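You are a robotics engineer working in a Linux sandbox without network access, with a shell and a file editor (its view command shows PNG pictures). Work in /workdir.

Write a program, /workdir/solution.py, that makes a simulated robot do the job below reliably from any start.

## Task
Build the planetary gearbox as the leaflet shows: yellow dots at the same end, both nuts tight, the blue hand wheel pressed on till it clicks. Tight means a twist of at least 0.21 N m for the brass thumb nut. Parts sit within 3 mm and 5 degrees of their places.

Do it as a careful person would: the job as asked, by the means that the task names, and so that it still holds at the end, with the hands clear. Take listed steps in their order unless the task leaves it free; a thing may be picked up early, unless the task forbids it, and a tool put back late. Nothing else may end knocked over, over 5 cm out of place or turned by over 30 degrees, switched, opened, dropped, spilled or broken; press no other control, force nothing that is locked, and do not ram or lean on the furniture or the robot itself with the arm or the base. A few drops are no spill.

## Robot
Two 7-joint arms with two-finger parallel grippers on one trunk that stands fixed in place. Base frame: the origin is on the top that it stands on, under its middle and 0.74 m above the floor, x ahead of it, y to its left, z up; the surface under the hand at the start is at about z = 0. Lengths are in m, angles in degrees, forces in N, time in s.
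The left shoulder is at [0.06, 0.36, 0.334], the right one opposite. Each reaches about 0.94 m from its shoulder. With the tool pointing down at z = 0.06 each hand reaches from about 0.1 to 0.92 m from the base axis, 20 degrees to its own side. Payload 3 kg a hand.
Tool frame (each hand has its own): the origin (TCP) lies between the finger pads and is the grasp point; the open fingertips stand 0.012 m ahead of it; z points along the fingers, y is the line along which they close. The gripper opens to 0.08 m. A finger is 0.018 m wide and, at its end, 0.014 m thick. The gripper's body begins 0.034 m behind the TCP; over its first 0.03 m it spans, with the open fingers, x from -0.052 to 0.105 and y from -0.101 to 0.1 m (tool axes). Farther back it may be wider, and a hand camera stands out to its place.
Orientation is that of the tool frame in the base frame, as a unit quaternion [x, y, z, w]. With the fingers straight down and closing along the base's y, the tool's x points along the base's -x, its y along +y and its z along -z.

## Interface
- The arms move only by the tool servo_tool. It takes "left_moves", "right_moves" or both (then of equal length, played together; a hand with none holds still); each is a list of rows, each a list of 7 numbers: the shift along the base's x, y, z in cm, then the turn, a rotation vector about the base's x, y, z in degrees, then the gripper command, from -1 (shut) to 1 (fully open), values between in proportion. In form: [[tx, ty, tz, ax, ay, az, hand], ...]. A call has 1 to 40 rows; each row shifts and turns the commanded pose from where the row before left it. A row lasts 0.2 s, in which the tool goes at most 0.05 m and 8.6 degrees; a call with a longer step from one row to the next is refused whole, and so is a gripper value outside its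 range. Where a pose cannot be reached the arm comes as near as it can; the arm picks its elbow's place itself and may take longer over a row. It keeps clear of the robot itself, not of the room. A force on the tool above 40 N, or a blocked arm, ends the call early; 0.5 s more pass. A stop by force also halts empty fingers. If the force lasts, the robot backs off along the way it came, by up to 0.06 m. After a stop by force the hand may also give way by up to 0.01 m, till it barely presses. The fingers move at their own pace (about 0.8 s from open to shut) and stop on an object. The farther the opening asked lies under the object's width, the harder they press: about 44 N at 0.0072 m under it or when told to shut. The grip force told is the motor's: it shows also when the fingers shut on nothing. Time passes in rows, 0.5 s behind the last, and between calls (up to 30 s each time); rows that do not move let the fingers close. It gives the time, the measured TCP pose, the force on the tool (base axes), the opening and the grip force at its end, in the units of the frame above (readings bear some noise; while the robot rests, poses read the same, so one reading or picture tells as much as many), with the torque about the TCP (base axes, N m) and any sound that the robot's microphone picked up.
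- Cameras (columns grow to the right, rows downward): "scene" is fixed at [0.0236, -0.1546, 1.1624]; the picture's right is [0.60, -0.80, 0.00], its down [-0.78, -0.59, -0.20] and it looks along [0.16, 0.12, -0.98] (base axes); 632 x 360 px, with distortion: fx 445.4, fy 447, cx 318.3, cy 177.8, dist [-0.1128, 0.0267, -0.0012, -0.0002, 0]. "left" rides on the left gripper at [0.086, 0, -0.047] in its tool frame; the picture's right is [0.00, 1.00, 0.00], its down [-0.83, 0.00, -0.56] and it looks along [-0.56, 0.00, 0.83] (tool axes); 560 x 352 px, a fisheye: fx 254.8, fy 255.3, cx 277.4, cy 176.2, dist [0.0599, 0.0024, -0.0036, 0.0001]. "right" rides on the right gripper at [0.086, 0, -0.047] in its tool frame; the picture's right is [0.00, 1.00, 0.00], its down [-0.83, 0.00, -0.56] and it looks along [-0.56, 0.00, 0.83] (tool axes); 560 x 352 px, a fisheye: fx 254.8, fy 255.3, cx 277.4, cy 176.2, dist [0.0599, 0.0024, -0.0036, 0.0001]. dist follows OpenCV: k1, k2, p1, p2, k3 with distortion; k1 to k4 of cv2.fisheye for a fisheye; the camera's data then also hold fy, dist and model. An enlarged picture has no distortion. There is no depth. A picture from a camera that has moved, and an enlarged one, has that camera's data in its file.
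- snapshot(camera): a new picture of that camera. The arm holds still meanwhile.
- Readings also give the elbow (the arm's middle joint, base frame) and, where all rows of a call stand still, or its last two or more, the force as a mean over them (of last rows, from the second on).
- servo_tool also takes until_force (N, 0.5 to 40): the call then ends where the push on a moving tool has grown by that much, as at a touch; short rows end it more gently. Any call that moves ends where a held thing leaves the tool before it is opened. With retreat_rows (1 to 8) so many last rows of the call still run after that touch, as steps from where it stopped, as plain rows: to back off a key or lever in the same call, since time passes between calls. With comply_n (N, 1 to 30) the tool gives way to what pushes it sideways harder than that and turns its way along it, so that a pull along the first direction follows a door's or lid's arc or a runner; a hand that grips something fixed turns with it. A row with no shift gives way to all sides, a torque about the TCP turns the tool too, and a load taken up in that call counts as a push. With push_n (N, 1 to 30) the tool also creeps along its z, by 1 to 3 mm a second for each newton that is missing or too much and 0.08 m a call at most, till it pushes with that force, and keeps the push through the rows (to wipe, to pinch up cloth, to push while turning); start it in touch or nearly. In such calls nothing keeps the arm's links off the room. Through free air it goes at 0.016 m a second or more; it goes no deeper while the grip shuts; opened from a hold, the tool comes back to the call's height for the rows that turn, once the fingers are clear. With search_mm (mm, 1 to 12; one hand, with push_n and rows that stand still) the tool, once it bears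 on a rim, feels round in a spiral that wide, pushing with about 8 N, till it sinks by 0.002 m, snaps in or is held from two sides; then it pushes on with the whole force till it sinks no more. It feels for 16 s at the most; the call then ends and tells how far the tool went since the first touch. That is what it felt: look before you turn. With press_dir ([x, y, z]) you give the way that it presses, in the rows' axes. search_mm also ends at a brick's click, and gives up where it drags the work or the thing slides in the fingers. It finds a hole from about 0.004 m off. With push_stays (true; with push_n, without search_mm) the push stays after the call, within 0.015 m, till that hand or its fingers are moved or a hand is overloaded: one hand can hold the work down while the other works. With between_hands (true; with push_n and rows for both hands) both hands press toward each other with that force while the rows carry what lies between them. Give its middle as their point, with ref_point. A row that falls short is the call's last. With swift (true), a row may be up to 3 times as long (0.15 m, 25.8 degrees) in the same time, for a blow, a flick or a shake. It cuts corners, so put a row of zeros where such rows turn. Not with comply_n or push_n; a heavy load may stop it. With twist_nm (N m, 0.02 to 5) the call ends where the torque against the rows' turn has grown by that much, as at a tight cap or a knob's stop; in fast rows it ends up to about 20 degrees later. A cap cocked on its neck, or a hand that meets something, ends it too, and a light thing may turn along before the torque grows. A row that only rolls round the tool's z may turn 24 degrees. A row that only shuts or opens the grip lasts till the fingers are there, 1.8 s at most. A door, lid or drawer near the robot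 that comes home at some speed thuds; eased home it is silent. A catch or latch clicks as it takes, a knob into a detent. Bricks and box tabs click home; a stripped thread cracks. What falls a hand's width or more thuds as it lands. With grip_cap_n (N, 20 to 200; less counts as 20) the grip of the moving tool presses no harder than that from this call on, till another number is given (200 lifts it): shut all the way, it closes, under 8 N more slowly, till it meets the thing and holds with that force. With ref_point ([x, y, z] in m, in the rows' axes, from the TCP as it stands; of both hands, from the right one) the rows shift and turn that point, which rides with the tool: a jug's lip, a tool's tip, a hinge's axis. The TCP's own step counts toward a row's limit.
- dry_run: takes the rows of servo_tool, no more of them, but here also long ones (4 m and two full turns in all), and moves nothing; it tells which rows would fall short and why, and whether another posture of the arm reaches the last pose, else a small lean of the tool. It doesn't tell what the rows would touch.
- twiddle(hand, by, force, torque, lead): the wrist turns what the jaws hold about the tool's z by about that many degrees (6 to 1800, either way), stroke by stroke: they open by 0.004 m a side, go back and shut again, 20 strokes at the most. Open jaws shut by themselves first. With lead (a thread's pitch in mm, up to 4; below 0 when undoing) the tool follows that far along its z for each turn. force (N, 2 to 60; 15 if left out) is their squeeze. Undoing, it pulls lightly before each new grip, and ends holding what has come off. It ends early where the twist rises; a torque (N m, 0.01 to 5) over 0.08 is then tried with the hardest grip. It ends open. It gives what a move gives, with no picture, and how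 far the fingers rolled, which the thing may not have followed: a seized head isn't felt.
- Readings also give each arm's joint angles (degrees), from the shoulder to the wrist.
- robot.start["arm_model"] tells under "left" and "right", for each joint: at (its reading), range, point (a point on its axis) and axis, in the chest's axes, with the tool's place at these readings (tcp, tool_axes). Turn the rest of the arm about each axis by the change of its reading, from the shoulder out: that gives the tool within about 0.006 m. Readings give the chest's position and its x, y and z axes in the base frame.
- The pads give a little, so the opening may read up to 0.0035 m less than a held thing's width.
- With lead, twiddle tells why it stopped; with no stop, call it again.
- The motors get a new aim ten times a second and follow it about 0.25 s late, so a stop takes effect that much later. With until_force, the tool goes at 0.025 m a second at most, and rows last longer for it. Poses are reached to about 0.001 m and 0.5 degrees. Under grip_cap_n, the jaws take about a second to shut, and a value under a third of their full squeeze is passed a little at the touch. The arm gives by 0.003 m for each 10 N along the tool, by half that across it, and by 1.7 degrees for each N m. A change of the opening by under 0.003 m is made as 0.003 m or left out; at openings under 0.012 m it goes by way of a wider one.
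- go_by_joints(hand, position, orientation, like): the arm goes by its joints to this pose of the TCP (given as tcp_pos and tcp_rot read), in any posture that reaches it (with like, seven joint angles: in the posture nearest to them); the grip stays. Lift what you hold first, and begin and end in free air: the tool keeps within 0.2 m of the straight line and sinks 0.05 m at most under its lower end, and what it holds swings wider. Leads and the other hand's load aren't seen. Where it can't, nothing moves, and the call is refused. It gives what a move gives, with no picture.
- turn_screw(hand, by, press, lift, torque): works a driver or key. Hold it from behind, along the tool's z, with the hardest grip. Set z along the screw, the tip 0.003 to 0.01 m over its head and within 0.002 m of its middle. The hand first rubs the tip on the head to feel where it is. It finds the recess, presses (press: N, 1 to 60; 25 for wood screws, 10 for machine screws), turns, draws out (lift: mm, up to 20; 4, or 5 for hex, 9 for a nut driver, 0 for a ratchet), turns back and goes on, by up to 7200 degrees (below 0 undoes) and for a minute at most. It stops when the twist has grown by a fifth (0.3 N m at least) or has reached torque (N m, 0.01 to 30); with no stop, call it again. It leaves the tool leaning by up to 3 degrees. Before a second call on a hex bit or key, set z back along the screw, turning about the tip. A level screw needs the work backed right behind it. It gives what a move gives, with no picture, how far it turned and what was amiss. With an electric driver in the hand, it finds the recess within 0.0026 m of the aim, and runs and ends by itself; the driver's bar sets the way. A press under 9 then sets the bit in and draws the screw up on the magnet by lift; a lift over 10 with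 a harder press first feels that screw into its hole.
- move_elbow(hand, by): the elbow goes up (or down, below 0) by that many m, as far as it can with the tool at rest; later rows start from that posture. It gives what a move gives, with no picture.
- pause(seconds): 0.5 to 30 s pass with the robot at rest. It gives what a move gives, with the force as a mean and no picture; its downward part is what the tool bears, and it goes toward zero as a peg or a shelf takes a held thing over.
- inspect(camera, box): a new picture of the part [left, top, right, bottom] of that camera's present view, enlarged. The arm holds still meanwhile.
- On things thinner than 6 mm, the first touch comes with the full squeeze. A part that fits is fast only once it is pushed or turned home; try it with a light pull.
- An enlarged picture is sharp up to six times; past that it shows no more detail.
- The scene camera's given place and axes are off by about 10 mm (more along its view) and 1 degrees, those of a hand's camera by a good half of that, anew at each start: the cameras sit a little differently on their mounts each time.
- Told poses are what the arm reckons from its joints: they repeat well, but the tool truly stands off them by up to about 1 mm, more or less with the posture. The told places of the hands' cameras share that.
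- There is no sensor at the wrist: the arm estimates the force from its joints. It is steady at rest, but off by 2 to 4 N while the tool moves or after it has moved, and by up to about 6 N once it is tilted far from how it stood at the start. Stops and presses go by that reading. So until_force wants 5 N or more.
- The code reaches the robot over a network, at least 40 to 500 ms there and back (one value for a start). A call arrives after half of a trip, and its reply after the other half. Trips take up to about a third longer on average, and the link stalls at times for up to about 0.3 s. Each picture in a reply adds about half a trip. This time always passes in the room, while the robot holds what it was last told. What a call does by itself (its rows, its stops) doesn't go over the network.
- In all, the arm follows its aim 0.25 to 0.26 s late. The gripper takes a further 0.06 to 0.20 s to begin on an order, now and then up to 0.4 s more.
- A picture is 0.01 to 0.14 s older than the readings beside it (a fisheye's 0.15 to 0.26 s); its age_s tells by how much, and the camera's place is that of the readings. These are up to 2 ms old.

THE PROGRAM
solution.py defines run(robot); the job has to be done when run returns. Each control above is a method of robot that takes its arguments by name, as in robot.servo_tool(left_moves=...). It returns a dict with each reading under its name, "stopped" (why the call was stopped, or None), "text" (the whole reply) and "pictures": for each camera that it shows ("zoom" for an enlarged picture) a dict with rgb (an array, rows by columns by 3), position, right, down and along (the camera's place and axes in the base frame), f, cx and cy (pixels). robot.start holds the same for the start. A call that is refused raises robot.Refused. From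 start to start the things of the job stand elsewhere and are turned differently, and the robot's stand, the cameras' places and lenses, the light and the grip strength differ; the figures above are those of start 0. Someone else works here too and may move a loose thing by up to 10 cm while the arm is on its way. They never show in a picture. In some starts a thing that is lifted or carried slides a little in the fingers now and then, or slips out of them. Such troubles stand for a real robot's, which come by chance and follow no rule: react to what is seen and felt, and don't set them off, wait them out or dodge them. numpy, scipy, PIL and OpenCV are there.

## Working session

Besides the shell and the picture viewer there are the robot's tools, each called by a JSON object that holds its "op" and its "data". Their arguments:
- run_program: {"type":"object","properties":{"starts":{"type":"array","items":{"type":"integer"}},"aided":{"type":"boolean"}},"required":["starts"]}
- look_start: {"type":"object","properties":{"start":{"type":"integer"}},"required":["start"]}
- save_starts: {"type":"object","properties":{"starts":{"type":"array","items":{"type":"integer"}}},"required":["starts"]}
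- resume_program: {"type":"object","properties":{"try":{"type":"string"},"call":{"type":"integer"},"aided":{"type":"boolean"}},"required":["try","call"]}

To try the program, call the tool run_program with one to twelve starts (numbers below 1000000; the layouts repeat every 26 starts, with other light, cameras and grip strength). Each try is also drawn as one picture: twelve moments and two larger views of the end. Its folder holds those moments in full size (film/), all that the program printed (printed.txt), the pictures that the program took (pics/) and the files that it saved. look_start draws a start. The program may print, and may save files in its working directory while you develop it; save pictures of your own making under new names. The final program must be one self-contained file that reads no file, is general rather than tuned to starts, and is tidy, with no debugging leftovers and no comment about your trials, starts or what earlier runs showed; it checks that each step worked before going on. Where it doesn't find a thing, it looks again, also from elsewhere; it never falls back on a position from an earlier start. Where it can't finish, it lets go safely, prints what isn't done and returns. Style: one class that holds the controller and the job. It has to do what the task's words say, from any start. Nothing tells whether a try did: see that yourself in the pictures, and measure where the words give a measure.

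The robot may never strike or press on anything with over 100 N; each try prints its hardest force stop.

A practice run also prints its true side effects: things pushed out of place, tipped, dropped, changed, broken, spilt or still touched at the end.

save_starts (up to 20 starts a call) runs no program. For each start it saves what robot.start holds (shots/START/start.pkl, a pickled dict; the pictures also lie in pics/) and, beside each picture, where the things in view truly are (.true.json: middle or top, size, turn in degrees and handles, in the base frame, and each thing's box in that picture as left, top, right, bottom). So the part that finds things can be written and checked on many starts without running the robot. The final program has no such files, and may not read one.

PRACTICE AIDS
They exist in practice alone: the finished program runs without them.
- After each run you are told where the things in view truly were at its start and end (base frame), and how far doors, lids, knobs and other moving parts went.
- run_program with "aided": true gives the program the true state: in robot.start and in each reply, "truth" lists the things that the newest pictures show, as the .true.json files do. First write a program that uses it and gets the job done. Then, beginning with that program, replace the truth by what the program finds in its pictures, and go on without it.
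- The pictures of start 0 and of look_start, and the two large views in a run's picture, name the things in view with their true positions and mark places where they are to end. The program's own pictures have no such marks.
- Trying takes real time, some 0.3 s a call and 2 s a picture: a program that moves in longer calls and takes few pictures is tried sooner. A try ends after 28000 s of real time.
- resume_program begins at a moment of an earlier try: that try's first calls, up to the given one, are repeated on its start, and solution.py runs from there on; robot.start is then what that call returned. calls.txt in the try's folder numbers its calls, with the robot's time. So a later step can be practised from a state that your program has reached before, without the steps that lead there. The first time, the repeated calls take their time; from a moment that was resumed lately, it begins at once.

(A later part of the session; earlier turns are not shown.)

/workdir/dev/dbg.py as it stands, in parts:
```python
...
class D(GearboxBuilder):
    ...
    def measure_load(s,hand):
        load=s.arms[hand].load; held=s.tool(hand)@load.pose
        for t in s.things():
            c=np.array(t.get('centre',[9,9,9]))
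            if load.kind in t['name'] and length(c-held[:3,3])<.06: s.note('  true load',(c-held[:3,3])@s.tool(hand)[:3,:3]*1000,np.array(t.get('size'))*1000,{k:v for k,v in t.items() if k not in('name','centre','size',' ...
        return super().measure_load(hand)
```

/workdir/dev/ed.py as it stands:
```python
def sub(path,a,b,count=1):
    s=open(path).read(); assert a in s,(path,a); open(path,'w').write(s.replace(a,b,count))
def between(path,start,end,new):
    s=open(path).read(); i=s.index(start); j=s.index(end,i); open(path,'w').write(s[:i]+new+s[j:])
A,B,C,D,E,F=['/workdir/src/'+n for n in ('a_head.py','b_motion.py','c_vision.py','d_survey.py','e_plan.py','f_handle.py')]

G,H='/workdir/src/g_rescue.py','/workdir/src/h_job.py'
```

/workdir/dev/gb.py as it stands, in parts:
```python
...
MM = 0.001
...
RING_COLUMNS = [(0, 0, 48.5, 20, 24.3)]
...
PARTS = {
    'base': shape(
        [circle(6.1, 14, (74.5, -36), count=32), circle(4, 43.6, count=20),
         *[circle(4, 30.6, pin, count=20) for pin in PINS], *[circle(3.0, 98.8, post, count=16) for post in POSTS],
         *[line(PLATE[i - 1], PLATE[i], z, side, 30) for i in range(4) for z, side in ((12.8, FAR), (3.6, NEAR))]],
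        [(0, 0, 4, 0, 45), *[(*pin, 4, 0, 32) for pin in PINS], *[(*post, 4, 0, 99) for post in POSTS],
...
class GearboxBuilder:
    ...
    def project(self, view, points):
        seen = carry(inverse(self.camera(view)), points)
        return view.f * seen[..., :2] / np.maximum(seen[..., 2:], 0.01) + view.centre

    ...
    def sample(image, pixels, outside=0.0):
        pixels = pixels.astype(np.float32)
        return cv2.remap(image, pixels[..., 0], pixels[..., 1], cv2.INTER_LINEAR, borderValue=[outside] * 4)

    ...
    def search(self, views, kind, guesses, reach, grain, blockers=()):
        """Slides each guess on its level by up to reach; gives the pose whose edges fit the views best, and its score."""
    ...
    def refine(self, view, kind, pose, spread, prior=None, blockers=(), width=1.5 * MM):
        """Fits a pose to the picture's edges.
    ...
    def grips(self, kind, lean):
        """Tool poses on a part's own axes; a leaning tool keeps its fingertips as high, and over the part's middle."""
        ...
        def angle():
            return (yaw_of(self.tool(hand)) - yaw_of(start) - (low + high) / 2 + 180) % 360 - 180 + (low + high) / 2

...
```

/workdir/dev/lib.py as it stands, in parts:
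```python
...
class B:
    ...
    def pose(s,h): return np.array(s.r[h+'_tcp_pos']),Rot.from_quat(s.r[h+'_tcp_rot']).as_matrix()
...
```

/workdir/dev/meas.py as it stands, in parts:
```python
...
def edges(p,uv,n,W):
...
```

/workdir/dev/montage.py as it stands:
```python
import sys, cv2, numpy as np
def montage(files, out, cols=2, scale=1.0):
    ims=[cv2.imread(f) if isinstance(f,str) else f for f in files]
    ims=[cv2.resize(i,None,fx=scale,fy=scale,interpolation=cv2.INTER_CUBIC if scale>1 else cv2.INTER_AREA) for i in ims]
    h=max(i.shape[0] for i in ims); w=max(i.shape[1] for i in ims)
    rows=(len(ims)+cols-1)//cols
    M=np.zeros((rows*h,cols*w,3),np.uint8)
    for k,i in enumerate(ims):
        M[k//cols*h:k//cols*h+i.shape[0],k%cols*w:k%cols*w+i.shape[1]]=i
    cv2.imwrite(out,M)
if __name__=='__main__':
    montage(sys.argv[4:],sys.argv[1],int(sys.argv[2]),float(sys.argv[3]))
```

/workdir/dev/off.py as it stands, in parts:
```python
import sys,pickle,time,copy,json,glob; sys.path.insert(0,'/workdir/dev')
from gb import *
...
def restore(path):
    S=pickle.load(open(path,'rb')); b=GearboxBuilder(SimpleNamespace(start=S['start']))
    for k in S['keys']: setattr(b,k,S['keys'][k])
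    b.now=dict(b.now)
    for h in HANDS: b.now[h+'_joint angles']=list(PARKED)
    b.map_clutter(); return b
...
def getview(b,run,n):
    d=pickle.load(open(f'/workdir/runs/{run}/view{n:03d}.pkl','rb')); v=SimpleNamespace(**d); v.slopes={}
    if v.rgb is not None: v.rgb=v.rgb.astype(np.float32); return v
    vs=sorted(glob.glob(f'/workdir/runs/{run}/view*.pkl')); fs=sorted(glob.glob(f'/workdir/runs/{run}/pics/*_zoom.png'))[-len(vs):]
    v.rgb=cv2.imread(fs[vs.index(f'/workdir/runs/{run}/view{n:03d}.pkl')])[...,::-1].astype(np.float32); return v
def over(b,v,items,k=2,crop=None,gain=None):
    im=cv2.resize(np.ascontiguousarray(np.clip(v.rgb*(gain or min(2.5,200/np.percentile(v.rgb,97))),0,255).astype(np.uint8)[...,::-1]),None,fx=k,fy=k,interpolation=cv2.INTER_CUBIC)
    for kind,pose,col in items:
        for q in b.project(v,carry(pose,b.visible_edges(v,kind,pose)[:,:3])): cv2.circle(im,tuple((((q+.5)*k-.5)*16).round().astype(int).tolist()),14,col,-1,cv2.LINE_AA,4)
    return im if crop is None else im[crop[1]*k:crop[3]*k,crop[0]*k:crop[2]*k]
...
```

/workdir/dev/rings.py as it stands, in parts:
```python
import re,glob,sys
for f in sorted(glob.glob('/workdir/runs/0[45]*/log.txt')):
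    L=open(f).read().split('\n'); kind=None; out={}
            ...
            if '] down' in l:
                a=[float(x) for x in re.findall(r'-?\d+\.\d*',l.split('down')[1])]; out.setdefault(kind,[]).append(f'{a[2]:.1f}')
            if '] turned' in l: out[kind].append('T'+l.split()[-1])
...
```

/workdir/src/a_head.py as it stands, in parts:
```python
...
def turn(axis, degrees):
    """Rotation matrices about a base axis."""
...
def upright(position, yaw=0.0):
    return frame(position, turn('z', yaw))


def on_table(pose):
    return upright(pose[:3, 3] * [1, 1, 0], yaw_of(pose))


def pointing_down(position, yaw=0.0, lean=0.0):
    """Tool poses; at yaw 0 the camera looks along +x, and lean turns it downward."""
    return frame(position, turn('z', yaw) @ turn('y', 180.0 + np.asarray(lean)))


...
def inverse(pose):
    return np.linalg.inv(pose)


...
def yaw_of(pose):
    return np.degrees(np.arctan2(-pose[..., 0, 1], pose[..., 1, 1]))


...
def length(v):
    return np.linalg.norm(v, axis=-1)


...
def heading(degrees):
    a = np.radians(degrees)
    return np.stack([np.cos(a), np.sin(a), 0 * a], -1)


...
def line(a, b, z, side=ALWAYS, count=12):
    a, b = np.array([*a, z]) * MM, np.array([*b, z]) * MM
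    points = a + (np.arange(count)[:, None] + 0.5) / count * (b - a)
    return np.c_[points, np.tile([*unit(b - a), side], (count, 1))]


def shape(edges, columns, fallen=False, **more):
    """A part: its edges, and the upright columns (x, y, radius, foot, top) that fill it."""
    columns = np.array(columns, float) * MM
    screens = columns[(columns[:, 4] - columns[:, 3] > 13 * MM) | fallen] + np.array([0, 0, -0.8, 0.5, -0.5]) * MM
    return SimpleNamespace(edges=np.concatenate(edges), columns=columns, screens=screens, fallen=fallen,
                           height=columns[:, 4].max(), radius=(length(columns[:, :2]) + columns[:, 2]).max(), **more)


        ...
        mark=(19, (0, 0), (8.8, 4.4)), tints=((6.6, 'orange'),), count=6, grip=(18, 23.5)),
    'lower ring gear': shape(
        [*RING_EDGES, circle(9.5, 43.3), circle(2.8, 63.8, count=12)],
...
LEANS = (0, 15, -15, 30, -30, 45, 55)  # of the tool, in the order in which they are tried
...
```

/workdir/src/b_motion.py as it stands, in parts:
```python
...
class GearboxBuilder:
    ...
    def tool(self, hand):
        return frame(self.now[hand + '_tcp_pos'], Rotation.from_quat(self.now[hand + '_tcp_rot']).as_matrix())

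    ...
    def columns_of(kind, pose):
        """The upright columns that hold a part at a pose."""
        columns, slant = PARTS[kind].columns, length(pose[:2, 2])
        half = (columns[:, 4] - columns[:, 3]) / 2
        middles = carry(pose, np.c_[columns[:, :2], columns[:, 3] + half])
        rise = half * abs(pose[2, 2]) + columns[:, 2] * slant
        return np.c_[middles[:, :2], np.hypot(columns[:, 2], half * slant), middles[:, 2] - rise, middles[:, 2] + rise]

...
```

```bash
cd /workdir; cat > dev/phase.py <<'E'
import sys,re; sys.path.insert(0,'/workdir/dev')
from off import *
import os
def rot(edges,n):
    return [np.c_[edges[:,:3]@turn('z',a).T,edges[:,3:6]@turn('z',a).T,edges[:,6]] for a in np.arange(n)*360/n]
PARTS['spokes']=shape(rot(np.r_[line((15,-6),(47,-6),24.3),line((47,6),(15,6),24.3)],3),RING_COLUMNS+[(0,0,13.5,24,41)])
PARTS['teeth']=shape(rot(np.r_[line((13,-1.75),(16.3,-0.6),5,count=3),line((16.3,.6),(13,1.75),5,count=3)],15),[(0,0,9,0,19),(0,0,12.3,0,10)])
def fourier(b,v,pose,r=14.6,z=5):
    a=np.arange(0,360,2.0); pts=pose[:3,3]+heading(a)*r*MM+[0,0,z*MM]
    c=b.sample(v.rgb,b.project(v,pts)[None])[0]
    o=np.clip((c[:,0]-c[:,1])/(c.sum(1)+40),0,None)
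    return np.mean((o-o.mean())*np.exp(1j*np.radians(15*a)))
out=[]
for f in sorted(glob.glob('/workdir/runs/0[45]*/log.txt')):
    run=f.split('/')[-2]; L=open(f).read().split('\n'); kind=None; seen=set()
    for i,l in enumerate(L):
        m=re.search(r'PLAN (\w+ \w+ ?\w*?) (left|right)',l)
        if m: kind=m.group(1)
        if kind and 'ring gear' in kind and '] above' in l and kind not in seen:
            seen.add(kind)
            try:
                nb=int([x for x in L[:i] if '] base [' in x][-1].split()[0][1:]); nh=int([x for x in L[:i] if '] in hand' in x][-1].split()[0][1:])
                tl=[x for x in L[:i] if 'true load' in x][-1]
                k=4 if 'lower' in kind else 11
                b=restore(f'/workdir/runs/{run}/s{k}.pkl'); vh,vb=getview(b,run,nh),getview(b,run,nb)
            except Exception as e: print(run,kind,'skip',repr(e)[:60]); continue
            off=np.array([float(x) for x in re.findall(r'-?\d+\.\d*',tl.split('true load')[1])[:3]])*MM
            ty=float(re.search(r"'yaw': (-?[\d.]+)",tl).group(1))
            g=upright(vh.tool[:3,3]+vh.tool[:3,:3]@off-[0,0,PARTS[kind].height/2])
            p=b.search([vh],kind,g[None],.004,.4*MM).pose; fit=b.refine(vh,kind,p,(.002,.002,.001,1,1,.01),prior=g)
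            sp=b.search([vh],'spokes',fit.pose@upright([0,0,0],np.arange(0,120,.5)),0,.4*MM)
            ry=yaw_of(sp.pose)
            blockers=[b.columns_of(kk,b.base@s) for kk,s in b.fitted]+[b.columns_of(kind,fit.pose)]
            base=on_table(b.refine(vb,'base',b.base,(.002,.002,.0005,.15,.15,1),blockers=blockers,width=2.5*MM).pose)
            res=[];res2=[]
            for j,(kk,s) in enumerate(b.fitted[-3:]):
                al=yaw_of(base)+120*j; F=fourier(b,vb,base@s)
                res.append(np.abs(F)*np.exp(1j*(np.radians(42*(ry-al)+15*al)-np.angle(F))))
                t=b.search([vb],'teeth',base@s@upright([0,0,0],np.arange(0,24,1.)),0,.3*MM,[blockers[-1]])
                res2.append(max(t.score,0)*np.exp(1j*np.radians(42*(ry-al)-15*(yaw_of(t.pose)-al))))
            hs=[]
            for x in L[i+1:]:
                if '] down' in x: hs.append([float(y) for y in re.findall(r'-?\d+\.\d*',x.split('down')[1])][2])
                elif 'stop:' not in x and 'TRUTH' not in x: break
            T=lambda z:' '.join(f'{np.angle(w)/2/np.pi%1:.2f}/{abs(w):.2f}' for w in z)
            out.append((np.angle(sum(res))/2/np.pi%1,f"{run:13}{kind[:5]} sp{sp.score:.2f} dy{(ry-ty+60)%120-60:5.1f} | {T(res)} | {T(res2)} | {np.angle(sum(res))/2/np.pi%1:.2f} {np.angle(sum(res2))/2/np.pi%1:.2f} h={hs[-1] if hs else None}"))
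for _,t in sorted(out): print(t)
E
OMP_NUM_THREADS=1 python3 dev/phase.py
```

```text
046_start58  lower sp-1.00 dy-13.0 | 0.80/0.00 0.03/0.02 0.06/0.01 | 0.00/0.00 0.04/0.30 0.88/0.29 | 0.03 0.96 h=8.91
048_start65  lower sp0.16 dy-17.5 | 0.24/0.01 0.04/0.01 0.97/0.02 | 0.55/0.00 0.30/0.29 0.93/0.37 | 0.03 0.07 h=9.14
056_start100 upper sp0.14 dy-58.0 | 1.00/0.03 0.16/0.02 0.81/0.01 | 0.00/0.00 0.00/0.00 0.86/0.08 | 0.04 0.86 h=0.08
056_start102 upper sp0.09 dy-44.0 | 0.09/0.03 0.20/0.01 0.92/0.02 | 0.17/0.22 0.17/0.08 0.84/0.03 | 0.04 0.16 h=-0.37
056_start81  lower sp0.17 dy-16.0 | 0.36/0.01 0.10/0.02 0.98/0.02 | 0.29/0.06 0.17/0.27 0.92/0.36 | 0.06 0.04 h=0.53
046_start62  upper sp0.11 dy 45.0 | 0.93/0.01 0.04/0.03 0.15/0.02 | 0.19/0.01 0.19/0.15 0.32/0.13 | 0.06 0.25 h=-0.31
043_start8   lower sp0.10 dy 29.5 | 0.16/0.01 0.80/0.01 0.09/0.01 | 0.17/0.09 0.92/0.35 1.00/0.39 | 0.07 0.98 h=8.21
056_start93  lower sp0.14 dy 19.5 | 0.21/0.01 0.08/0.02 0.09/0.03 | 0.28/0.17 0.82/0.19 0.07/0.44 | 0.11 0.06 h=0.48
046_start62  lower sp0.08 dy-30.0 | 0.11/0.03 0.26/0.00 0.76/0.00 | 0.10/0.36 0.50/0.00 0.10/0.04 | 0.12 0.10 h=9.19
056_start93  upper sp0.09 dy 54.0 | 0.99/0.02 0.22/0.03 0.10/0.01 | 0.00/0.00 0.19/0.33 0.11/0.11 | 0.12 0.17 h=0.23
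056_start95  upper sp0.11 dy 51.0 | 0.14/0.03 0.93/0.00 0.01/0.00 | 0.12/0.24 0.41/0.02 0.12/0.05 | 0.12 0.13 h=-0.23
043_start4   lower sp0.04 dy 55.0 | 0.25/0.01 0.10/0.01 0.09/0.03 | 0.46/0.08 0.00/0.02 0.13/0.43 | 0.13 0.15 h=0.85
046_start58  upper sp0.16 dy-51.5 | 0.10/0.02 0.05/0.01 0.19/0.02 | 0.11/0.21 0.00/0.00 0.16/0.15 | 0.13 0.13 h=-0.08
046_start69  upper sp0.06 dy 40.5 | 0.19/0.04 0.89/0.01 0.95/0.00 | 0.10/0.26 0.00/0.00 0.23/0.09 | 0.14 0.13 h=8.61
056_start86  lower sp0.13 dy 34.5 | 0.36/0.00 0.32/0.01 0.04/0.02 | 0.04/0.06 0.33/0.28 0.04/0.41 | 0.15 0.14 h=0.27
048_start50  lower sp0.12 dy  0.5 | 0.08/0.01 0.11/0.01 0.33/0.01 | 0.85/0.03 0.01/0.31 0.18/0.21 | 0.18 0.07 h=0.09
048_start31  upper sp0.16 dy-51.5 | 0.19/0.01 0.21/0.02 0.17/0.00 | 0.33/0.16 0.12/0.17 0.00/0.00 | 0.20 0.22 h=-0.17
046_start41  lower sp0.11 dy-54.5 | 0.13/0.01 0.31/0.02 0.92/0.00 | 0.38/0.07 0.29/0.39 0.00/0.00 | 0.24 0.31 h=9.55
046_start66  upper sp0.09 dy-38.5 | 0.04/0.01 0.24/0.03 0.31/0.03 | 0.19/0.15 0.14/0.19 0.10/0.08 | 0.26 0.15 h=7.97
056_start95  lower sp0.23 dy 22.0 | 0.26/0.00 0.02/0.01 0.29/0.03 | 0.00/0.00 0.00/0.00 0.24/0.30 | 0.26 0.24 h=9.44
043_start8   upper sp0.09 dy-40.0 | 0.29/0.01 0.22/0.02 0.33/0.02 | 0.34/0.11 0.00/0.00 0.30/0.05 | 0.27 0.33 h=-0.25
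048_start65  upper sp0.07 dy  7.5 | 0.25/0.01 0.29/0.01 0.38/0.01 | 0.93/0.11 0.10/0.07 0.31/0.26 | 0.31 0.21 h=8.07
046_start57  lower sp0.15 dy-19.0 | 0.46/0.01 0.36/0.02 0.26/0.03 | 0.41/0.09 0.45/0.23 0.20/0.37 | 0.33 0.31 h=8.76
046_start68  lower sp0.15 dy 52.5 | 0.23/0.01 0.34/0.05 0.55/0.00 | 0.17/0.08 0.34/0.51 0.63/0.01 | 0.34 0.32 h=9.06
046_start73  upper sp0.13 dy-38.0 | 0.21/0.03 0.32/0.02 0.50/0.03 | 0.00/0.00 0.44/0.22 0.44/0.32 | 0.37 0.44 h=0.76
043_start15  upper sp0.12 dy-47.5 | 0.40/0.01 0.52/0.02 0.17/0.02 | 0.26/0.18 0.43/0.01 0.18/0.26 | 0.37 0.22 h=2.22
048_start50  upper sp0.12 dy-49.0 | 0.34/0.02 0.42/0.01 0.43/0.02 | 0.31/0.22 0.60/0.08 0.31/0.11 | 0.39 0.35 h=-0.03
046_start68  upper sp0.17 dy 34.0 | 0.28/0.01 0.43/0.03 0.46/0.01 | 0.42/0.16 0.29/0.29 0.42/0.22 | 0.40 0.36 h=0.07
043_start4   upper sp0.13 dy-49.0 | 0.36/0.03 0.28/0.01 0.54/0.02 | 0.44/0.21 0.48/0.07 0.60/0.05 | 0.40 0.47 h=-0.23
043_start17  lower sp0.12 dy-11.0 | 0.54/0.01 0.50/0.02 0.29/0.02 | 0.56/0.04 0.60/0.29 0.23/0.22 | 0.41 0.48 h=0.55
043_start25  upper sp0.15 dy-48.0 | 0.49/0.01 0.34/0.03 0.49/0.01 | 0.40/0.08 0.36/0.17 0.00/0.00 | 0.41 0.37 h=0.18
048_start37  upper sp0.10 dy-10.5 | 0.46/0.02 0.39/0.01 0.34/0.01 | 0.43/0.02 0.18/0.13 0.39/0.10 | 0.42 0.29 h=6.75
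048_start37  lower sp0.11 dy 50.0 | 0.18/0.00 0.28/0.01 0.50/0.02 | 0.00/0.00 0.50/0.29 0.50/0.43 | 0.43 0.50 h=9.45
056_start102 lower sp0.08 dy-12.5 | 0.37/0.01 0.37/0.02 0.51/0.03 | 0.18/0.11 0.39/0.33 0.47/0.30 | 0.43 0.40 h=0.24
056_start81  upper sp0.19 dy 51.0 | 0.38/0.05 0.53/0.02 0.52/0.06 | 0.50/0.00 0.50/0.00 0.50/0.00 | 0.47 0.00 h=0.23
056_start100 lower sp0.14 dy 21.5 | 0.52/0.01 0.56/0.03 0.35/0.03 | 0.56/0.04 0.48/0.24 0.31/0.30 | 0.47 0.40 h=0.72
043_start23  upper sp0.15 dy-33.0 | 0.49/0.02 0.69/0.00 0.41/0.01 | 0.45/0.32 0.00/0.00 0.57/0.10 | 0.48 0.48 h=-0.03
056_start86  upper sp0.09 dy 50.0 | 0.72/0.01 0.60/0.02 0.39/0.04 | 0.76/0.00 0.80/0.20 0.42/0.24 | 0.49 0.57 h=0.17
046_start69  lower sp0.09 dy 24.0 | 0.61/0.01 0.49/0.00 0.50/0.03 | 0.00/0.00 0.52/0.08 0.52/0.41 | 0.52 0.52 h=0.21
048_start33  lower sp0.06 dy 29.0 | 0.51/0.04 0.55/0.02 0.54/0.02 | 0.51/0.33 0.55/0.05 0.51/0.07 | 0.53 0.51 h=-0.14
056_start97  upper sp0.12 dy 36.5 | 0.60/0.02 0.48/0.01 0.43/0.00 | 0.57/0.12 0.36/0.18 0.40/0.04 | 0.53 0.43 h=5.61
048_start52  upper sp0.16 dy 27.5 | 0.41/0.02 0.74/0.02 0.45/0.02 | 0.38/0.11 0.67/0.16 0.38/0.10 | 0.55 0.49 h=0.73
048_start45  lower sp-1.00 dy-17.0 | 0.41/0.01 0.41/0.00 0.62/0.02 | 0.00/0.00 0.46/0.32 0.59/0.37 | 0.56 0.53 h=8.02
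043_start20  lower sp0.14 dy -5.0 | 0.67/0.01 0.43/0.02 0.63/0.03 | 0.82/0.10 0.41/0.30 0.53/0.26 | 0.57 0.49 h=0.51
048_start38  upper sp0.07 dy 13.5 | 0.57/0.01 0.57/0.02 0.63/0.01 | 0.58/0.03 0.49/0.20 0.54/0.01 | 0.58 0.50 h=-0.22
048_start48  lower sp0.20 dy 26.0 | 0.50/0.01 0.79/0.02 0.52/0.01 | 0.45/0.01 0.91/0.28 0.53/0.31 | 0.62 0.69 h=7.46
043_start3   lower sp0.08 dy 29.5 | 0.85/0.01 0.60/0.04 0.53/0.01 | 0.00/0.00 0.59/0.27 0.39/0.12 | 0.62 0.53 h=2.67
056_start99  lower sp0.16 dy 17.0 | 0.75/0.03 0.46/0.02 0.40/0.00 | 0.79/0.38 0.42/0.30 0.42/0.21 | 0.63 0.55 h=7.46
046_start66  lower sp0.11 dy 23.5 | 0.61/0.02 0.71/0.02 0.59/0.03 | 0.60/0.35 0.77/0.29 0.60/0.43 | 0.63 0.64 h=0.8
048_start45  upper sp0.12 dy  3.0 | 0.73/0.02 0.42/0.02 0.83/0.01 | 0.79/0.14 0.00/0.00 0.83/0.09 | 0.65 0.81 h=8.34
043_start18  lower sp0.11 dy  3.0 | 0.74/0.02 0.61/0.00 0.62/0.01 | 0.68/0.25 0.39/0.01 0.51/0.19 | 0.69 0.61 h=0.52
043_start17  upper sp0.11 dy -3.5 | 0.68/0.04 0.48/0.00 0.89/0.01 | 0.71/0.23 0.62/0.01 0.92/0.05 | 0.72 0.74 h=-0.16
046_start41  upper sp0.19 dy 50.5 | 0.70/0.02 0.91/0.02 0.56/0.01 | 0.00/0.00 0.00/0.00 0.78/0.14 | 0.74 0.78 h=0.05
043_start25  lower sp0.13 dy-48.0 | 0.74/0.01 0.41/0.00 0.77/0.04 | 0.90/0.03 0.60/0.03 0.77/0.40 | 0.77 0.77 h=0.76
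043_start3   upper sp0.15 dy 28.0 | 0.67/0.02 0.80/0.02 0.81/0.05 | 0.00/0.00 0.50/0.00 0.50/0.00 | 0.77 0.00 h=9.2
046_start59  lower sp0.16 dy 28.0 | 0.86/0.03 0.77/0.02 0.79/0.02 | 0.82/0.37 0.95/0.05 0.74/0.11 | 0.82 0.81 h=6.44
043_start20  upper sp0.08 dy-49.0 | 0.91/0.01 0.86/0.03 0.82/0.00 | 0.01/0.12 0.72/0.19 0.97/0.12 | 0.87 0.87 h=-0.29
048_start33  upper sp0.07 dy 33.0 | 0.85/0.02 0.01/0.01 0.85/0.01 | 0.82/0.23 0.12/0.02 0.70/0.09 | 0.87 0.80 h=0.35
043_start23  lower sp0.11 dy-16.5 | 0.64/0.00 0.24/0.01 0.82/0.01 | 0.36/0.04 0.66/0.23 0.86/0.49 | 0.88 0.80 h=9.43
043_start18  upper sp0.11 dy 57.0 | 0.81/0.05 0.92/0.05 0.02/0.02 | 0.00/0.00 0.00/0.00 0.00/0.00 | 0.89 0.00 h=8.62
056_start97  lower sp0.12 dy-21.5 | 0.04/0.00 0.00/0.01 0.84/0.02 | 0.70/0.09 0.16/0.30 0.82/0.36 | 0.90 0.93 h=7.86
046_start57  upper sp0.13 dy-50.0 | 0.89/0.02 0.92/0.02 0.86/0.01 | 0.90/0.18 0.77/0.19 0.94/0.08 | 0.90 0.85 h=0.26
048_start31  lower sp-1.00 dy -4.0 | 0.17/0.01 0.04/0.00 0.78/0.02 | 0.35/0.10 0.00/0.00 0.81/0.53 | 0.91 0.80 h=8.37
048_start38  lower sp0.13 dy-42.0 | 0.12/0.01 0.93/0.03 0.86/0.03 | 0.00/0.00 0.94/0.26 0.81/0.29 | 0.91 0.87 h=1.32
046_start73  lower sp0.17 dy-56.0 | 0.88/0.01 0.05/0.01 0.73/0.00 | 0.80/0.48 0.10/0.38 0.05/0.15 | 0.93 0.95 h=10.11
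056_start96  lower sp0.08 dy 30.5 | 0.88/0.03 0.78/0.01 0.21/0.02 | 0.85/0.29 0.64/0.03 0.18/0.27 | 0.93 0.99 h=8.73
048_start52  lower sp0.10 dy 28.5 | 0.01/0.01 0.86/0.03 0.02/0.04 | 0.72/0.00 0.93/0.10 0.01/0.38 | 0.97 1.00 h=9.03
043_start15  lower sp0.13 dy  9.0 | 0.91/0.01 0.92/0.02 0.05/0.03 | 0.31/0.11 0.97/0.26 0.06/0.28 | 0.99 0.05 h=11.11
```

```bash
cd /workdir; cat > /tmp/m2.py <<'E'
import sys,re; sys.path.insert(0,'/workdir/dev')
from off import *
def rot(edges,n):
    return [np.c_[edges[:,:3]@turn('z',a).T,edges[:,3:6]@turn('z',a).T,edges[:,6]] for a in np.arange(n)*360/n]
PARTS['spokes']=shape(rot(np.r_[line((15,-6),(47,-6),24.3),line((47,6),(15,6),24.3)],3),RING_COLUMNS+[(0,0,13.5,24,41)])
run='056_start99'; kind='lower ring gear'
b=restore(f'/workdir/runs/{run}/s4.pkl'); vh=getview(b,run,159)
g=upright(vh.tool[:3,3]+vh.tool[:3,:3]@np.array([-.22,-.7,-31.8])*MM-[0,0,.032]); print(g, vh.tool)
g=upright(vh.tool[:3,3]-[0,0,.0575])
p=b.search([vh],kind,g[None],.004,.4*MM).pose; fit=b.refine(vh,kind,p,(.002,.002,.001,1,1,.01),prior=g); print(fit.support)
sp=b.search([vh],'spokes',fit.pose@upright([0,0,0],np.arange(0,120,.5)),0,.4*MM); print(sp.score,yaw_of(sp.pose))
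cv2.imwrite('/tmp/a.png',over(b,vh,[(kind,fit.pose,(0,255,0)),('spokes',sp.pose,(0,0,255))],k=2))
E
OMP_NUM_THREADS=1 python3 /tmp/m2.py
```

```text
[[ 1.   -0.    0.    0.25]
 [ 0.    1.    0.   -0.14]
 [ 0.    0.    1.    0.18]
 [ 0.    0.    0.    1.  ]] [[-0.88  0.48 -0.    0.25]
 [ 0.48  0.88 -0.01 -0.14]
 [-0.   -0.01 -1.    0.18]
 [ 0.    0.    0.    1.  ]]
0.86776245
0.4357088247761245 74.49982979944531
```

View /tmp/a.png

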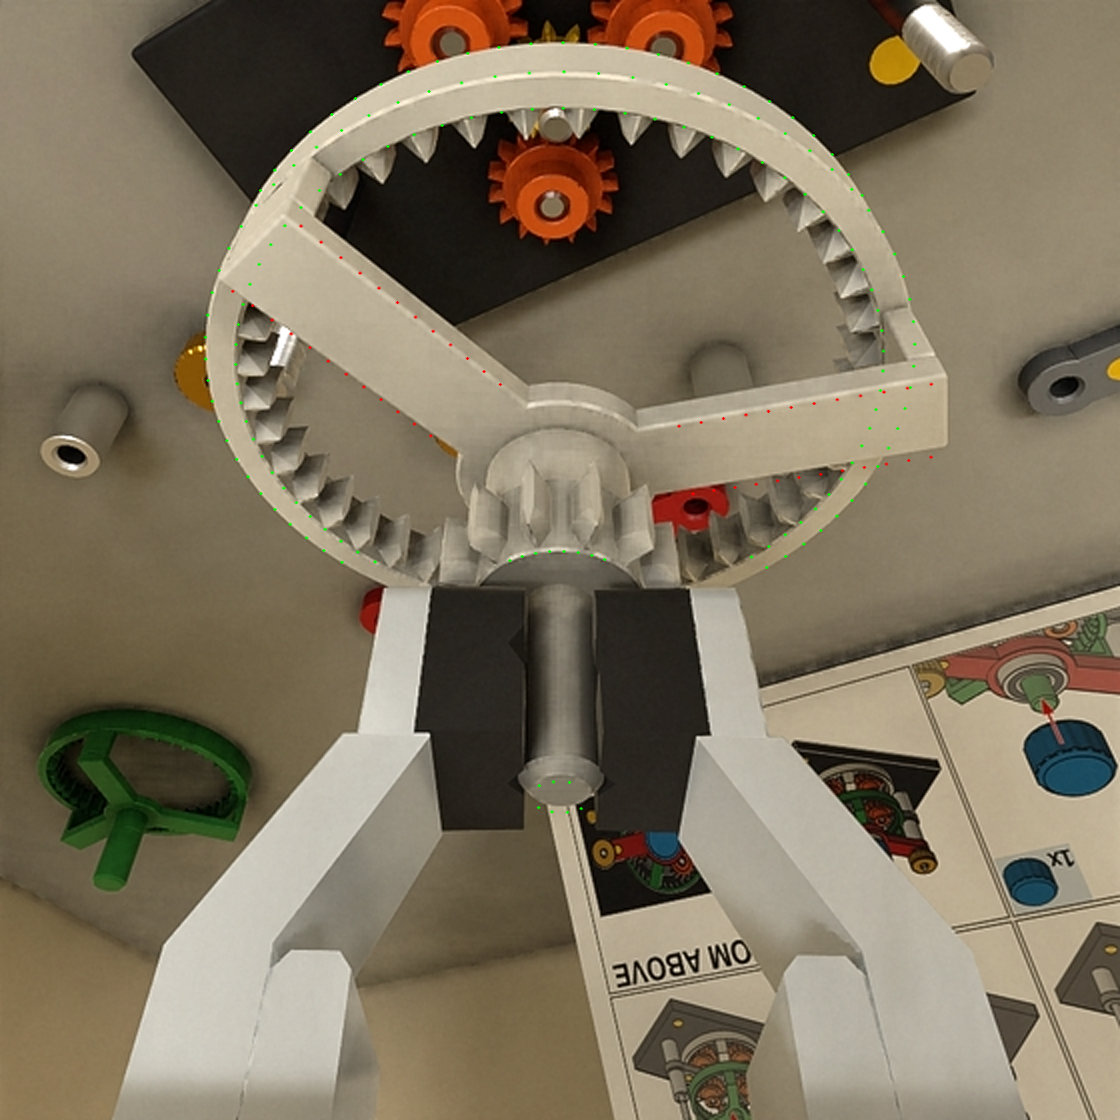

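```bash
cd /workdir; cat > /tmp/m3.py <<'E'
import sys,re; sys.path.insert(0,'/workdir/dev')
from off import *
def rot(edges,n):
    return [np.c_[edges[:,:3]@turn('z',a).T,edges[:,3:6]@turn('z',a).T,edges[:,6]] for a in np.arange(n)*360/n]
for run,kind,k in (('056_start99','lower ring gear',4),('056_start93','upper ring gear',11),('056_start95','lower ring gear',4),('056_start95','upper ring gear',11)):
    L=open(f'/workdir/runs/{run}/log.txt').read().split('\n'); i=[j for j,l in enumerate(L) if 'PLAN '+kind in l][-1]
    nh=int([x for x in L[i:] if '] in hand' in x][0].split()[0][1:]); tl=[x for x in L[i:] if 'true load' in x][0]
    b=restore(f'/workdir/runs/{run}/s{k}.pkl'); vh=getview(b,run,nh)
    g=upright(vh.tool[:3,3]-[0,0,PARTS[kind].grip[1]*MM])
    p=b.search([vh],kind,g[None],.004,.4*MM).pose; fit=b.refine(vh,kind,p,(.002,.002,.001,1,1,.01),prior=g); print(fit.support,tl[-60:])
    R=[]
    for w in (4.5,5,5.5,6):
        for z in (22,23,23.5,24,24.5,25):
            PARTS['spokes']=shape(rot(np.r_[line((15,-w),(47,-w),z),line((47,w),(15,w),z)],3),RING_COLUMNS+[(0,0,13.5,24,41)])
            sp=b.search([vh],'spokes',fit.pose@upright([0,0,0],np.arange(0,120,.5)),0,.3*MM); R.append((round(float(sp.score),2),w,z,round(float(yaw_of(sp.pose)),1)))
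    print(sorted(R)[::-1][:6])
E
OMP_NUM_THREADS=1 python3 /tmp/m3.py
```

```text
0.86776245 4.] {'yaw': -105.0, 'tilt': 0, 'foot_top_z': [0.125, 0.189]}
[(0.62, 6, 23.5, 75.0), (0.61, 6, 23, 75.0), (0.57, 5.5, 24, 75.5), (0.53, 5.5, 23.5, 74.5), (0.52, 6, 24, 74.5), (0.45, 5.5, 24.5, 75.0)]
0.54979616 53.] {'yaw': 167.0, 'tilt': 0, 'foot_top_z': [0.123, 0.177]}
[(0.42, 5.5, 22, 107.5), (0.41, 6, 23, 107.0), (0.41, 6, 22, 107.5), (0.41, 5.5, 23, 107.5), (0.38, 5.5, 25, 106.5), (0.38, 5.5, 24.5, 107.0)]
0.83994836 64.] {'yaw': 101.0, 'tilt': 0, 'foot_top_z': [0.125, 0.188]}
[(0.58, 6, 24, 41.5), (0.57, 5.5, 24.5, 41.0), (0.52, 5.5, 24, 41.0), (0.51, 6, 24.5, 41.0), (0.51, 6, 23.5, 41.5), (0.4, 6, 22, 43.5)]
0.87408406 53.] {'yaw': -17.0, 'tilt': 0, 'foot_top_z': [0.125, 0.179]}
[(0.63, 6, 24.5, 43.0), (0.6, 6, 24, 43.0), (0.6, 5.5, 24.5, 43.5), (0.6, 5.5, 24, 43.5), (0.59, 6, 25, 43.0), (0.57, 5.5, 23.5, 43.5)]
```

```bash
cd /workdir; python3 - <<'E'
import sys; sys.path.insert(0,'dev')
from ed import *
p='/workdir/dev/phase.py'
sub(p,"line((15,-6),(47,-6),24.3),line((47,6),(15,6),24.3)","line((15,-5.8),(47,-5.8),23.8),line((47,5.8),(15,5.8),23.8)")
sub(p,"g=upright(vh.tool[:3,3]+vh.tool[:3,:3]@off-[0,0,PARTS[kind].height/2])","lean=min(LEANS,key=lambda a:length(pointing_down([0,0,0],yaw_of(vh.tool),a)[:3,2]-vh.tool[:3,2])); g=vh.tool@inverse(b.grips(kind,lean)[0]); g=upright(g[:3,3])")
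sub(p,"dy{(ry-ty+60)%120-60:5.1f}","L{lean:3d} {fit.support:.2f} dy{(ry-ty)%120-60:5.1f}")
E
OMP_NUM_THREADS=1 python3 dev/phase.py
```

```text
046_start66  lower sp0.57 L 15 0.87 dy  1.0 | 0.98/0.02 0.08/0.02 0.96/0.03 | 0.00/0.00 0.00/0.00 0.93/0.52 | 0.00 0.93 h=0.8
048_start38  upper sp0.42 L 15 0.73 dy -0.0 | 0.99/0.01 1.00/0.02 0.05/0.01 | 0.50/0.00 0.50/0.00 0.00/0.00 | 0.00 0.00 h=-0.22
043_start25  upper sp0.49 L 15 0.85 dy  0.0 | 0.10/0.01 0.94/0.03 0.09/0.01 | 0.50/0.00 0.50/0.00 0.50/0.00 | 0.01 0.00 h=0.18
048_start65  lower sp0.54 L  0 0.88 dy -0.5 | 0.22/0.01 0.03/0.01 0.95/0.02 | 0.00/0.00 0.28/0.29 0.91/0.36 | 0.02 0.05 h=9.14
043_start15  lower sp0.45 L  0 0.83 dy  1.0 | 0.97/0.01 0.97/0.02 0.11/0.03 | 0.00/0.00 0.99/0.26 0.12/0.29 | 0.05 0.06 h=11.11
043_start4   upper sp0.42 L  0 0.77 dy -0.5 | 0.02/0.03 0.94/0.01 0.20/0.02 | 0.09/0.21 0.76/0.14 0.50/0.00 | 0.06 0.98 h=-0.23
056_start86  lower sp0.42 L  0 0.78 dy -0.5 | 0.27/0.00 0.23/0.01 0.96/0.02 | 0.00/0.00 0.29/0.30 0.96/0.41 | 0.07 0.08 h=0.27
056_start100 lower sp0.54 L  0 0.88 dy  1.0 | 0.12/0.01 0.16/0.03 0.94/0.03 | 0.00/0.00 0.08/0.25 0.92/0.30 | 0.07 0.99 h=0.72
048_start33  upper sp0.46 L  0 0.77 dy  0.5 | 0.06/0.02 0.23/0.01 0.06/0.01 | 0.04/0.26 0.00/0.00 0.00/0.00 | 0.09 0.04 h=0.35
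048_start50  upper sp0.51 L  0 0.77 dy  0.0 | 0.06/0.02 0.14/0.01 0.15/0.02 | 0.03/0.22 0.00/0.00 0.99/0.16 | 0.11 0.01 h=-0.03
043_start3   lower sp0.56 L  0 0.84 dy -0.5 | 0.35/0.01 0.10/0.04 0.03/0.01 | 0.00/0.00 0.09/0.27 0.84/0.20 | 0.12 0.99 h=2.67
056_start102 upper sp0.52 L  0 0.78 dy -0.5 | 0.16/0.03 0.27/0.01 0.00/0.02 | 0.25/0.22 0.00/0.00 0.00/0.00 | 0.12 0.25 h=-0.37
048_start50  lower sp0.53 L  0 0.80 dy  0.0 | 0.02/0.01 0.05/0.01 0.28/0.01 | 0.00/0.00 0.95/0.31 0.12/0.21 | 0.13 0.02 h=0.09
043_start20  lower sp0.57 L  0 0.83 dy  0.0 | 0.24/0.01 0.01/0.02 0.20/0.03 | 0.00/0.00 0.98/0.29 0.11/0.26 | 0.14 0.04 h=0.51
048_start31  upper sp0.54 L 15 0.78 dy -0.5 | 0.14/0.01 0.16/0.02 0.11/0.00 | 0.28/0.10 0.00/0.00 0.00/0.00 | 0.15 0.28 h=-0.17
048_start33  lower sp0.54 L  0 0.88 dy -0.0 | 0.13/0.04 0.17/0.02 0.16/0.02 | 0.13/0.33 0.05/0.12 0.00/0.00 | 0.15 0.11 h=-0.14
056_start95  upper sp0.60 L  0 0.87 dy -0.0 | 0.19/0.03 1.00/0.00 0.05/0.00 | 0.17/0.24 0.37/0.04 0.50/0.00 | 0.17 0.19 h=-0.23
043_start17  upper sp0.57 L  0 0.88 dy  0.5 | 0.15/0.04 0.95/0.00 0.35/0.01 | 0.17/0.22 0.00/0.00 0.50/0.00 | 0.18 0.17 h=-0.16
056_start97  upper sp0.42 L 15 0.72 dy -0.5 | 0.28/0.02 0.16/0.01 0.11/0.00 | 0.21/0.20 0.00/0.00 0.00/0.00 | 0.22 0.21 h=5.61
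046_start68  lower sp0.44 L  0 0.82 dy -0.0 | 0.12/0.01 0.22/0.05 0.43/0.00 | 0.64/0.01 0.22/0.51 0.00/0.00 | 0.22 0.22 h=9.06
043_start18  upper sp0.45 L 30 0.78 dy -0.0 | 0.16/0.05 0.27/0.05 0.36/0.02 | 0.00/0.00 0.00/0.00 0.00/0.00 | 0.24 0.00 h=8.62
046_start58  upper sp0.57 L 15 0.76 dy  1.0 | 0.23/0.02 0.17/0.01 0.32/0.02 | 0.24/0.31 0.00/0.00 0.00/0.00 | 0.26 0.24 h=-0.08
056_start97  lower sp0.51 L  0 0.81 dy -1.0 | 0.43/0.00 0.39/0.01 0.23/0.02 | 0.00/0.00 0.55/0.34 0.21/0.36 | 0.29 0.37 h=7.86
048_start31  lower sp0.56 L  0 0.82 dy -0.5 | 0.58/0.01 0.45/0.01 0.19/0.02 | 0.42/0.05 0.51/0.03 0.22/0.53 | 0.32 0.24 h=8.37
043_start23  upper sp0.41 L 15 0.73 dy -0.0 | 0.34/0.02 0.54/0.00 0.26/0.01 | 0.50/0.00 0.50/0.00 0.47/0.17 | 0.33 0.47 h=-0.03
048_start52  upper sp0.39 L  0 0.75 dy -0.0 | 0.20/0.02 0.54/0.02 0.24/0.02 | 0.88/0.00 0.46/0.17 0.00/0.00 | 0.34 0.46 h=0.73
043_start18  lower sp0.52 L  0 0.76 dy -0.0 | 0.39/0.02 0.26/0.00 0.28/0.01 | 0.33/0.26 0.42/0.03 0.17/0.19 | 0.35 0.27 h=0.52
043_start25  lower sp0.53 L  0 0.82 dy -0.0 | 0.31/0.01 0.98/0.00 0.37/0.04 | 0.40/0.04 0.94/0.02 0.36/0.41 | 0.36 0.36 h=0.76
056_start96  lower sp0.50 L  0 0.86 dy -0.0 | 0.33/0.03 0.23/0.01 0.66/0.02 | 0.30/0.29 0.00/0.00 0.67/0.29 | 0.38 0.49 h=8.73
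048_start45  upper sp0.53 L 15 0.70 dy  1.0 | 0.50/0.02 0.19/0.02 0.60/0.01 | 0.52/0.14 0.00/0.00 0.00/0.00 | 0.42 0.52 h=8.34
046_start69  upper sp0.56 L  0 0.89 dy  0.5 | 0.52/0.04 0.23/0.01 0.29/0.00 | 0.44/0.26 0.50/0.00 0.48/0.03 | 0.47 0.44 h=8.61
046_start57  lower sp0.49 L  0 0.83 dy -0.5 | 0.61/0.01 0.52/0.02 0.42/0.03 | 0.00/0.00 0.61/0.29 0.40/0.38 | 0.49 0.49 h=8.76
046_start68  upper sp0.51 L  0 0.86 dy  0.5 | 0.37/0.01 0.52/0.03 0.55/0.01 | 0.50/0.00 0.38/0.29 0.46/0.24 | 0.49 0.41 h=0.07
046_start58  lower sp0.59 L  0 0.79 dy -0.5 | 0.28/0.00 0.48/0.02 0.52/0.01 | 0.00/0.00 0.50/0.29 0.33/0.29 | 0.49 0.42 h=8.91
048_start65  upper sp0.46 L  0 0.88 dy  0.5 | 0.43/0.01 0.48/0.01 0.57/0.01 | 0.50/0.00 0.50/0.00 0.49/0.26 | 0.50 0.49 h=8.07
046_start73  lower sp0.60 L  0 0.85 dy  0.5 | 0.46/0.01 0.63/0.01 0.29/0.00 | 0.40/0.47 0.69/0.36 0.00/0.00 | 0.51 0.51 h=10.11
056_start81  upper sp0.47 L 30 0.83 dy -0.0 | 0.43/0.05 0.59/0.02 0.57/0.06 | 0.50/0.00 0.50/0.00 0.50/0.00 | 0.52 0.00 h=0.23
048_start37  lower sp0.49 L  0 0.83 dy -0.5 | 0.29/0.00 0.39/0.01 0.61/0.02 | 0.00/0.00 0.60/0.30 0.60/0.43 | 0.54 0.60 h=9.45
043_start3   upper sp0.53 L 30 0.82 dy  0.5 | 0.46/0.02 0.59/0.02 0.60/0.05 | 0.50/0.00 0.50/0.00 0.50/0.00 | 0.57 0.00 h=9.2
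046_start62  lower sp0.54 L  0 0.85 dy -0.5 | 0.55/0.03 0.71/0.00 0.20/0.00 | 0.54/0.36 0.00/0.00 0.59/0.03 | 0.57 0.55 h=9.19
056_start99  lower sp0.59 L  0 0.86 dy -0.5 | 0.71/0.03 0.42/0.02 0.33/0.00 | 0.72/0.40 0.38/0.29 0.00/0.00 | 0.59 0.59 h=7.46
048_start45  lower sp0.54 L  0 0.85 dy  0.5 | 0.45/0.01 0.44/0.00 0.66/0.02 | 0.00/0.00 0.50/0.33 0.63/0.37 | 0.60 0.57 h=8.02
043_start8   lower sp0.43 L  0 0.79 dy -0.0 | 0.72/0.01 0.36/0.01 0.64/0.01 | 0.00/0.00 0.47/0.39 0.59/0.39 | 0.63 0.53 h=8.21
043_start17  lower sp0.55 L  0 0.83 dy -0.5 | 0.77/0.01 0.72/0.02 0.51/0.02 | 0.00/0.00 0.82/0.38 0.49/0.30 | 0.63 0.69 h=0.55
048_start48  lower sp0.55 L  0 0.86 dy  0.5 | 0.52/0.01 0.81/0.02 0.54/0.01 | 0.00/0.00 0.88/0.34 0.55/0.31 | 0.64 0.73 h=7.46
048_start52  lower sp0.55 L  0 0.82 dy  0.0 | 0.68/0.01 0.53/0.03 0.70/0.04 | 0.00/0.00 0.60/0.19 0.69/0.38 | 0.64 0.66 h=9.03
043_start20  upper sp0.60 L  0 0.81 dy  0.5 | 0.68/0.01 0.64/0.03 0.58/0.00 | 0.75/0.19 0.50/0.22 0.00/0.00 | 0.65 0.61 h=-0.29
043_start4   lower sp0.55 L  0 0.83 dy -0.5 | 0.77/0.01 0.63/0.01 0.61/0.03 | 0.50/0.00 0.15/0.02 0.65/0.43 | 0.65 0.65 h=0.85
046_start41  lower sp0.53 L  0 0.83 dy  0.5 | 0.55/0.01 0.72/0.02 0.33/0.00 | 0.50/0.00 0.75/0.38 0.50/0.00 | 0.65 0.75 h=9.55
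046_start59  lower sp0.51 L  0 0.83 dy  1.0 | 0.70/0.03 0.62/0.02 0.64/0.02 | 0.66/0.36 0.00/0.00 0.75/0.21 | 0.66 0.69 h=6.44
048_start38  lower sp0.52 L  0 0.90 dy -1.0 | 0.90/0.01 0.71/0.03 0.64/0.03 | 0.00/0.00 0.72/0.26 0.59/0.29 | 0.69 0.65 h=1.32
048_start37  upper sp0.49 L 15 0.74 dy  0.5 | 0.74/0.02 0.68/0.01 0.62/0.01 | 0.21/0.13 0.00/0.00 0.67/0.05 | 0.70 0.24 h=6.75
056_start86  upper sp0.51 L 15 0.68 dy  0.5 | 0.95/0.01 0.83/0.02 0.62/0.04 | 0.00/0.00 0.00/0.00 0.57/0.21 | 0.72 0.57 h=0.17
046_start57  upper sp0.54 L 15 0.83 dy -0.0 | 0.72/0.02 0.76/0.02 0.69/0.01 | 0.69/0.30 0.50/0.00 0.00/0.00 | 0.73 0.69 h=0.26
046_start73  upper sp0.57 L 15 0.80 dy -0.5 | 0.59/0.03 0.69/0.02 0.88/0.03 | 0.50/0.00 0.89/0.30 0.50/0.00 | 0.74 0.89 h=0.76
046_start62  upper sp0.55 L  0 0.83 dy -0.5 | 0.63/0.01 0.73/0.03 0.84/0.02 | 0.00/0.00 0.88/0.15 0.75/0.16 | 0.75 0.81 h=-0.31
056_start95  lower sp0.57 L  0 0.84 dy  0.5 | 0.75/0.00 0.51/0.01 0.78/0.03 | 0.00/0.00 0.69/0.01 0.73/0.30 | 0.75 0.73 h=9.44
046_start69  lower sp0.58 L  0 0.90 dy  0.5 | 0.87/0.01 0.74/0.00 0.76/0.03 | 0.00/0.00 0.81/0.17 0.77/0.41 | 0.78 0.78 h=0.21
046_start66  upper sp0.46 L  0 0.75 dy  0.5 | 0.59/0.01 0.79/0.03 0.86/0.03 | 0.86/0.19 0.69/0.19 0.00/0.00 | 0.80 0.78 h=7.97
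056_start102 lower sp0.58 L  0 0.84 dy -0.5 | 0.76/0.01 0.76/0.02 0.90/0.03 | 0.00/0.00 0.78/0.33 0.86/0.29 | 0.82 0.82 h=0.24
043_start23  lower sp0.51 L  0 0.82 dy  0.5 | 0.63/0.00 0.22/0.01 0.80/0.01 | 0.22/0.04 0.67/0.22 0.84/0.49 | 0.83 0.80 h=9.43
056_start93  lower sp0.57 L  0 0.84 dy -0.0 | 0.93/0.01 0.80/0.02 0.81/0.03 | 0.50/0.00 0.92/0.28 0.79/0.44 | 0.83 0.84 h=0.48
043_start15  upper sp0.45 L 15 0.75 dy -0.5 | 0.88/0.01 0.01/0.02 0.65/0.02 | 0.00/0.00 0.00/0.00 0.66/0.32 | 0.85 0.66 h=2.22
056_start100 upper sp0.53 L 15 0.80 dy  0.5 | 0.82/0.03 0.99/0.02 0.64/0.01 | 0.00/0.00 0.00/0.00 0.69/0.14 | 0.86 0.69 h=0.08
056_start93  upper sp0.47 L 15 0.79 dy  0.5 | 0.75/0.02 0.97/0.03 0.86/0.01 | 0.00/0.00 0.00/0.00 0.83/0.24 | 0.88 0.83 h=0.23
046_start41  upper sp0.51 L 15 0.87 dy  0.5 | 0.87/0.02 0.07/0.02 0.73/0.01 | 0.00/0.00 0.00/0.00 0.98/0.14 | 0.91 0.98 h=0.05
056_start81  lower sp0.56 L  0 0.85 dy  0.0 | 0.22/0.01 0.97/0.02 0.85/0.02 | 0.00/0.00 0.99/0.28 0.78/0.35 | 0.93 0.88 h=0.53
043_start8   upper sp0.47 L 15 0.75 dy  0.0 | 0.96/0.01 0.89/0.02 1.00/0.02 | 0.50/0.00 0.50/0.00 0.00/0.00 | 0.94 0.00 h=-0.25
```

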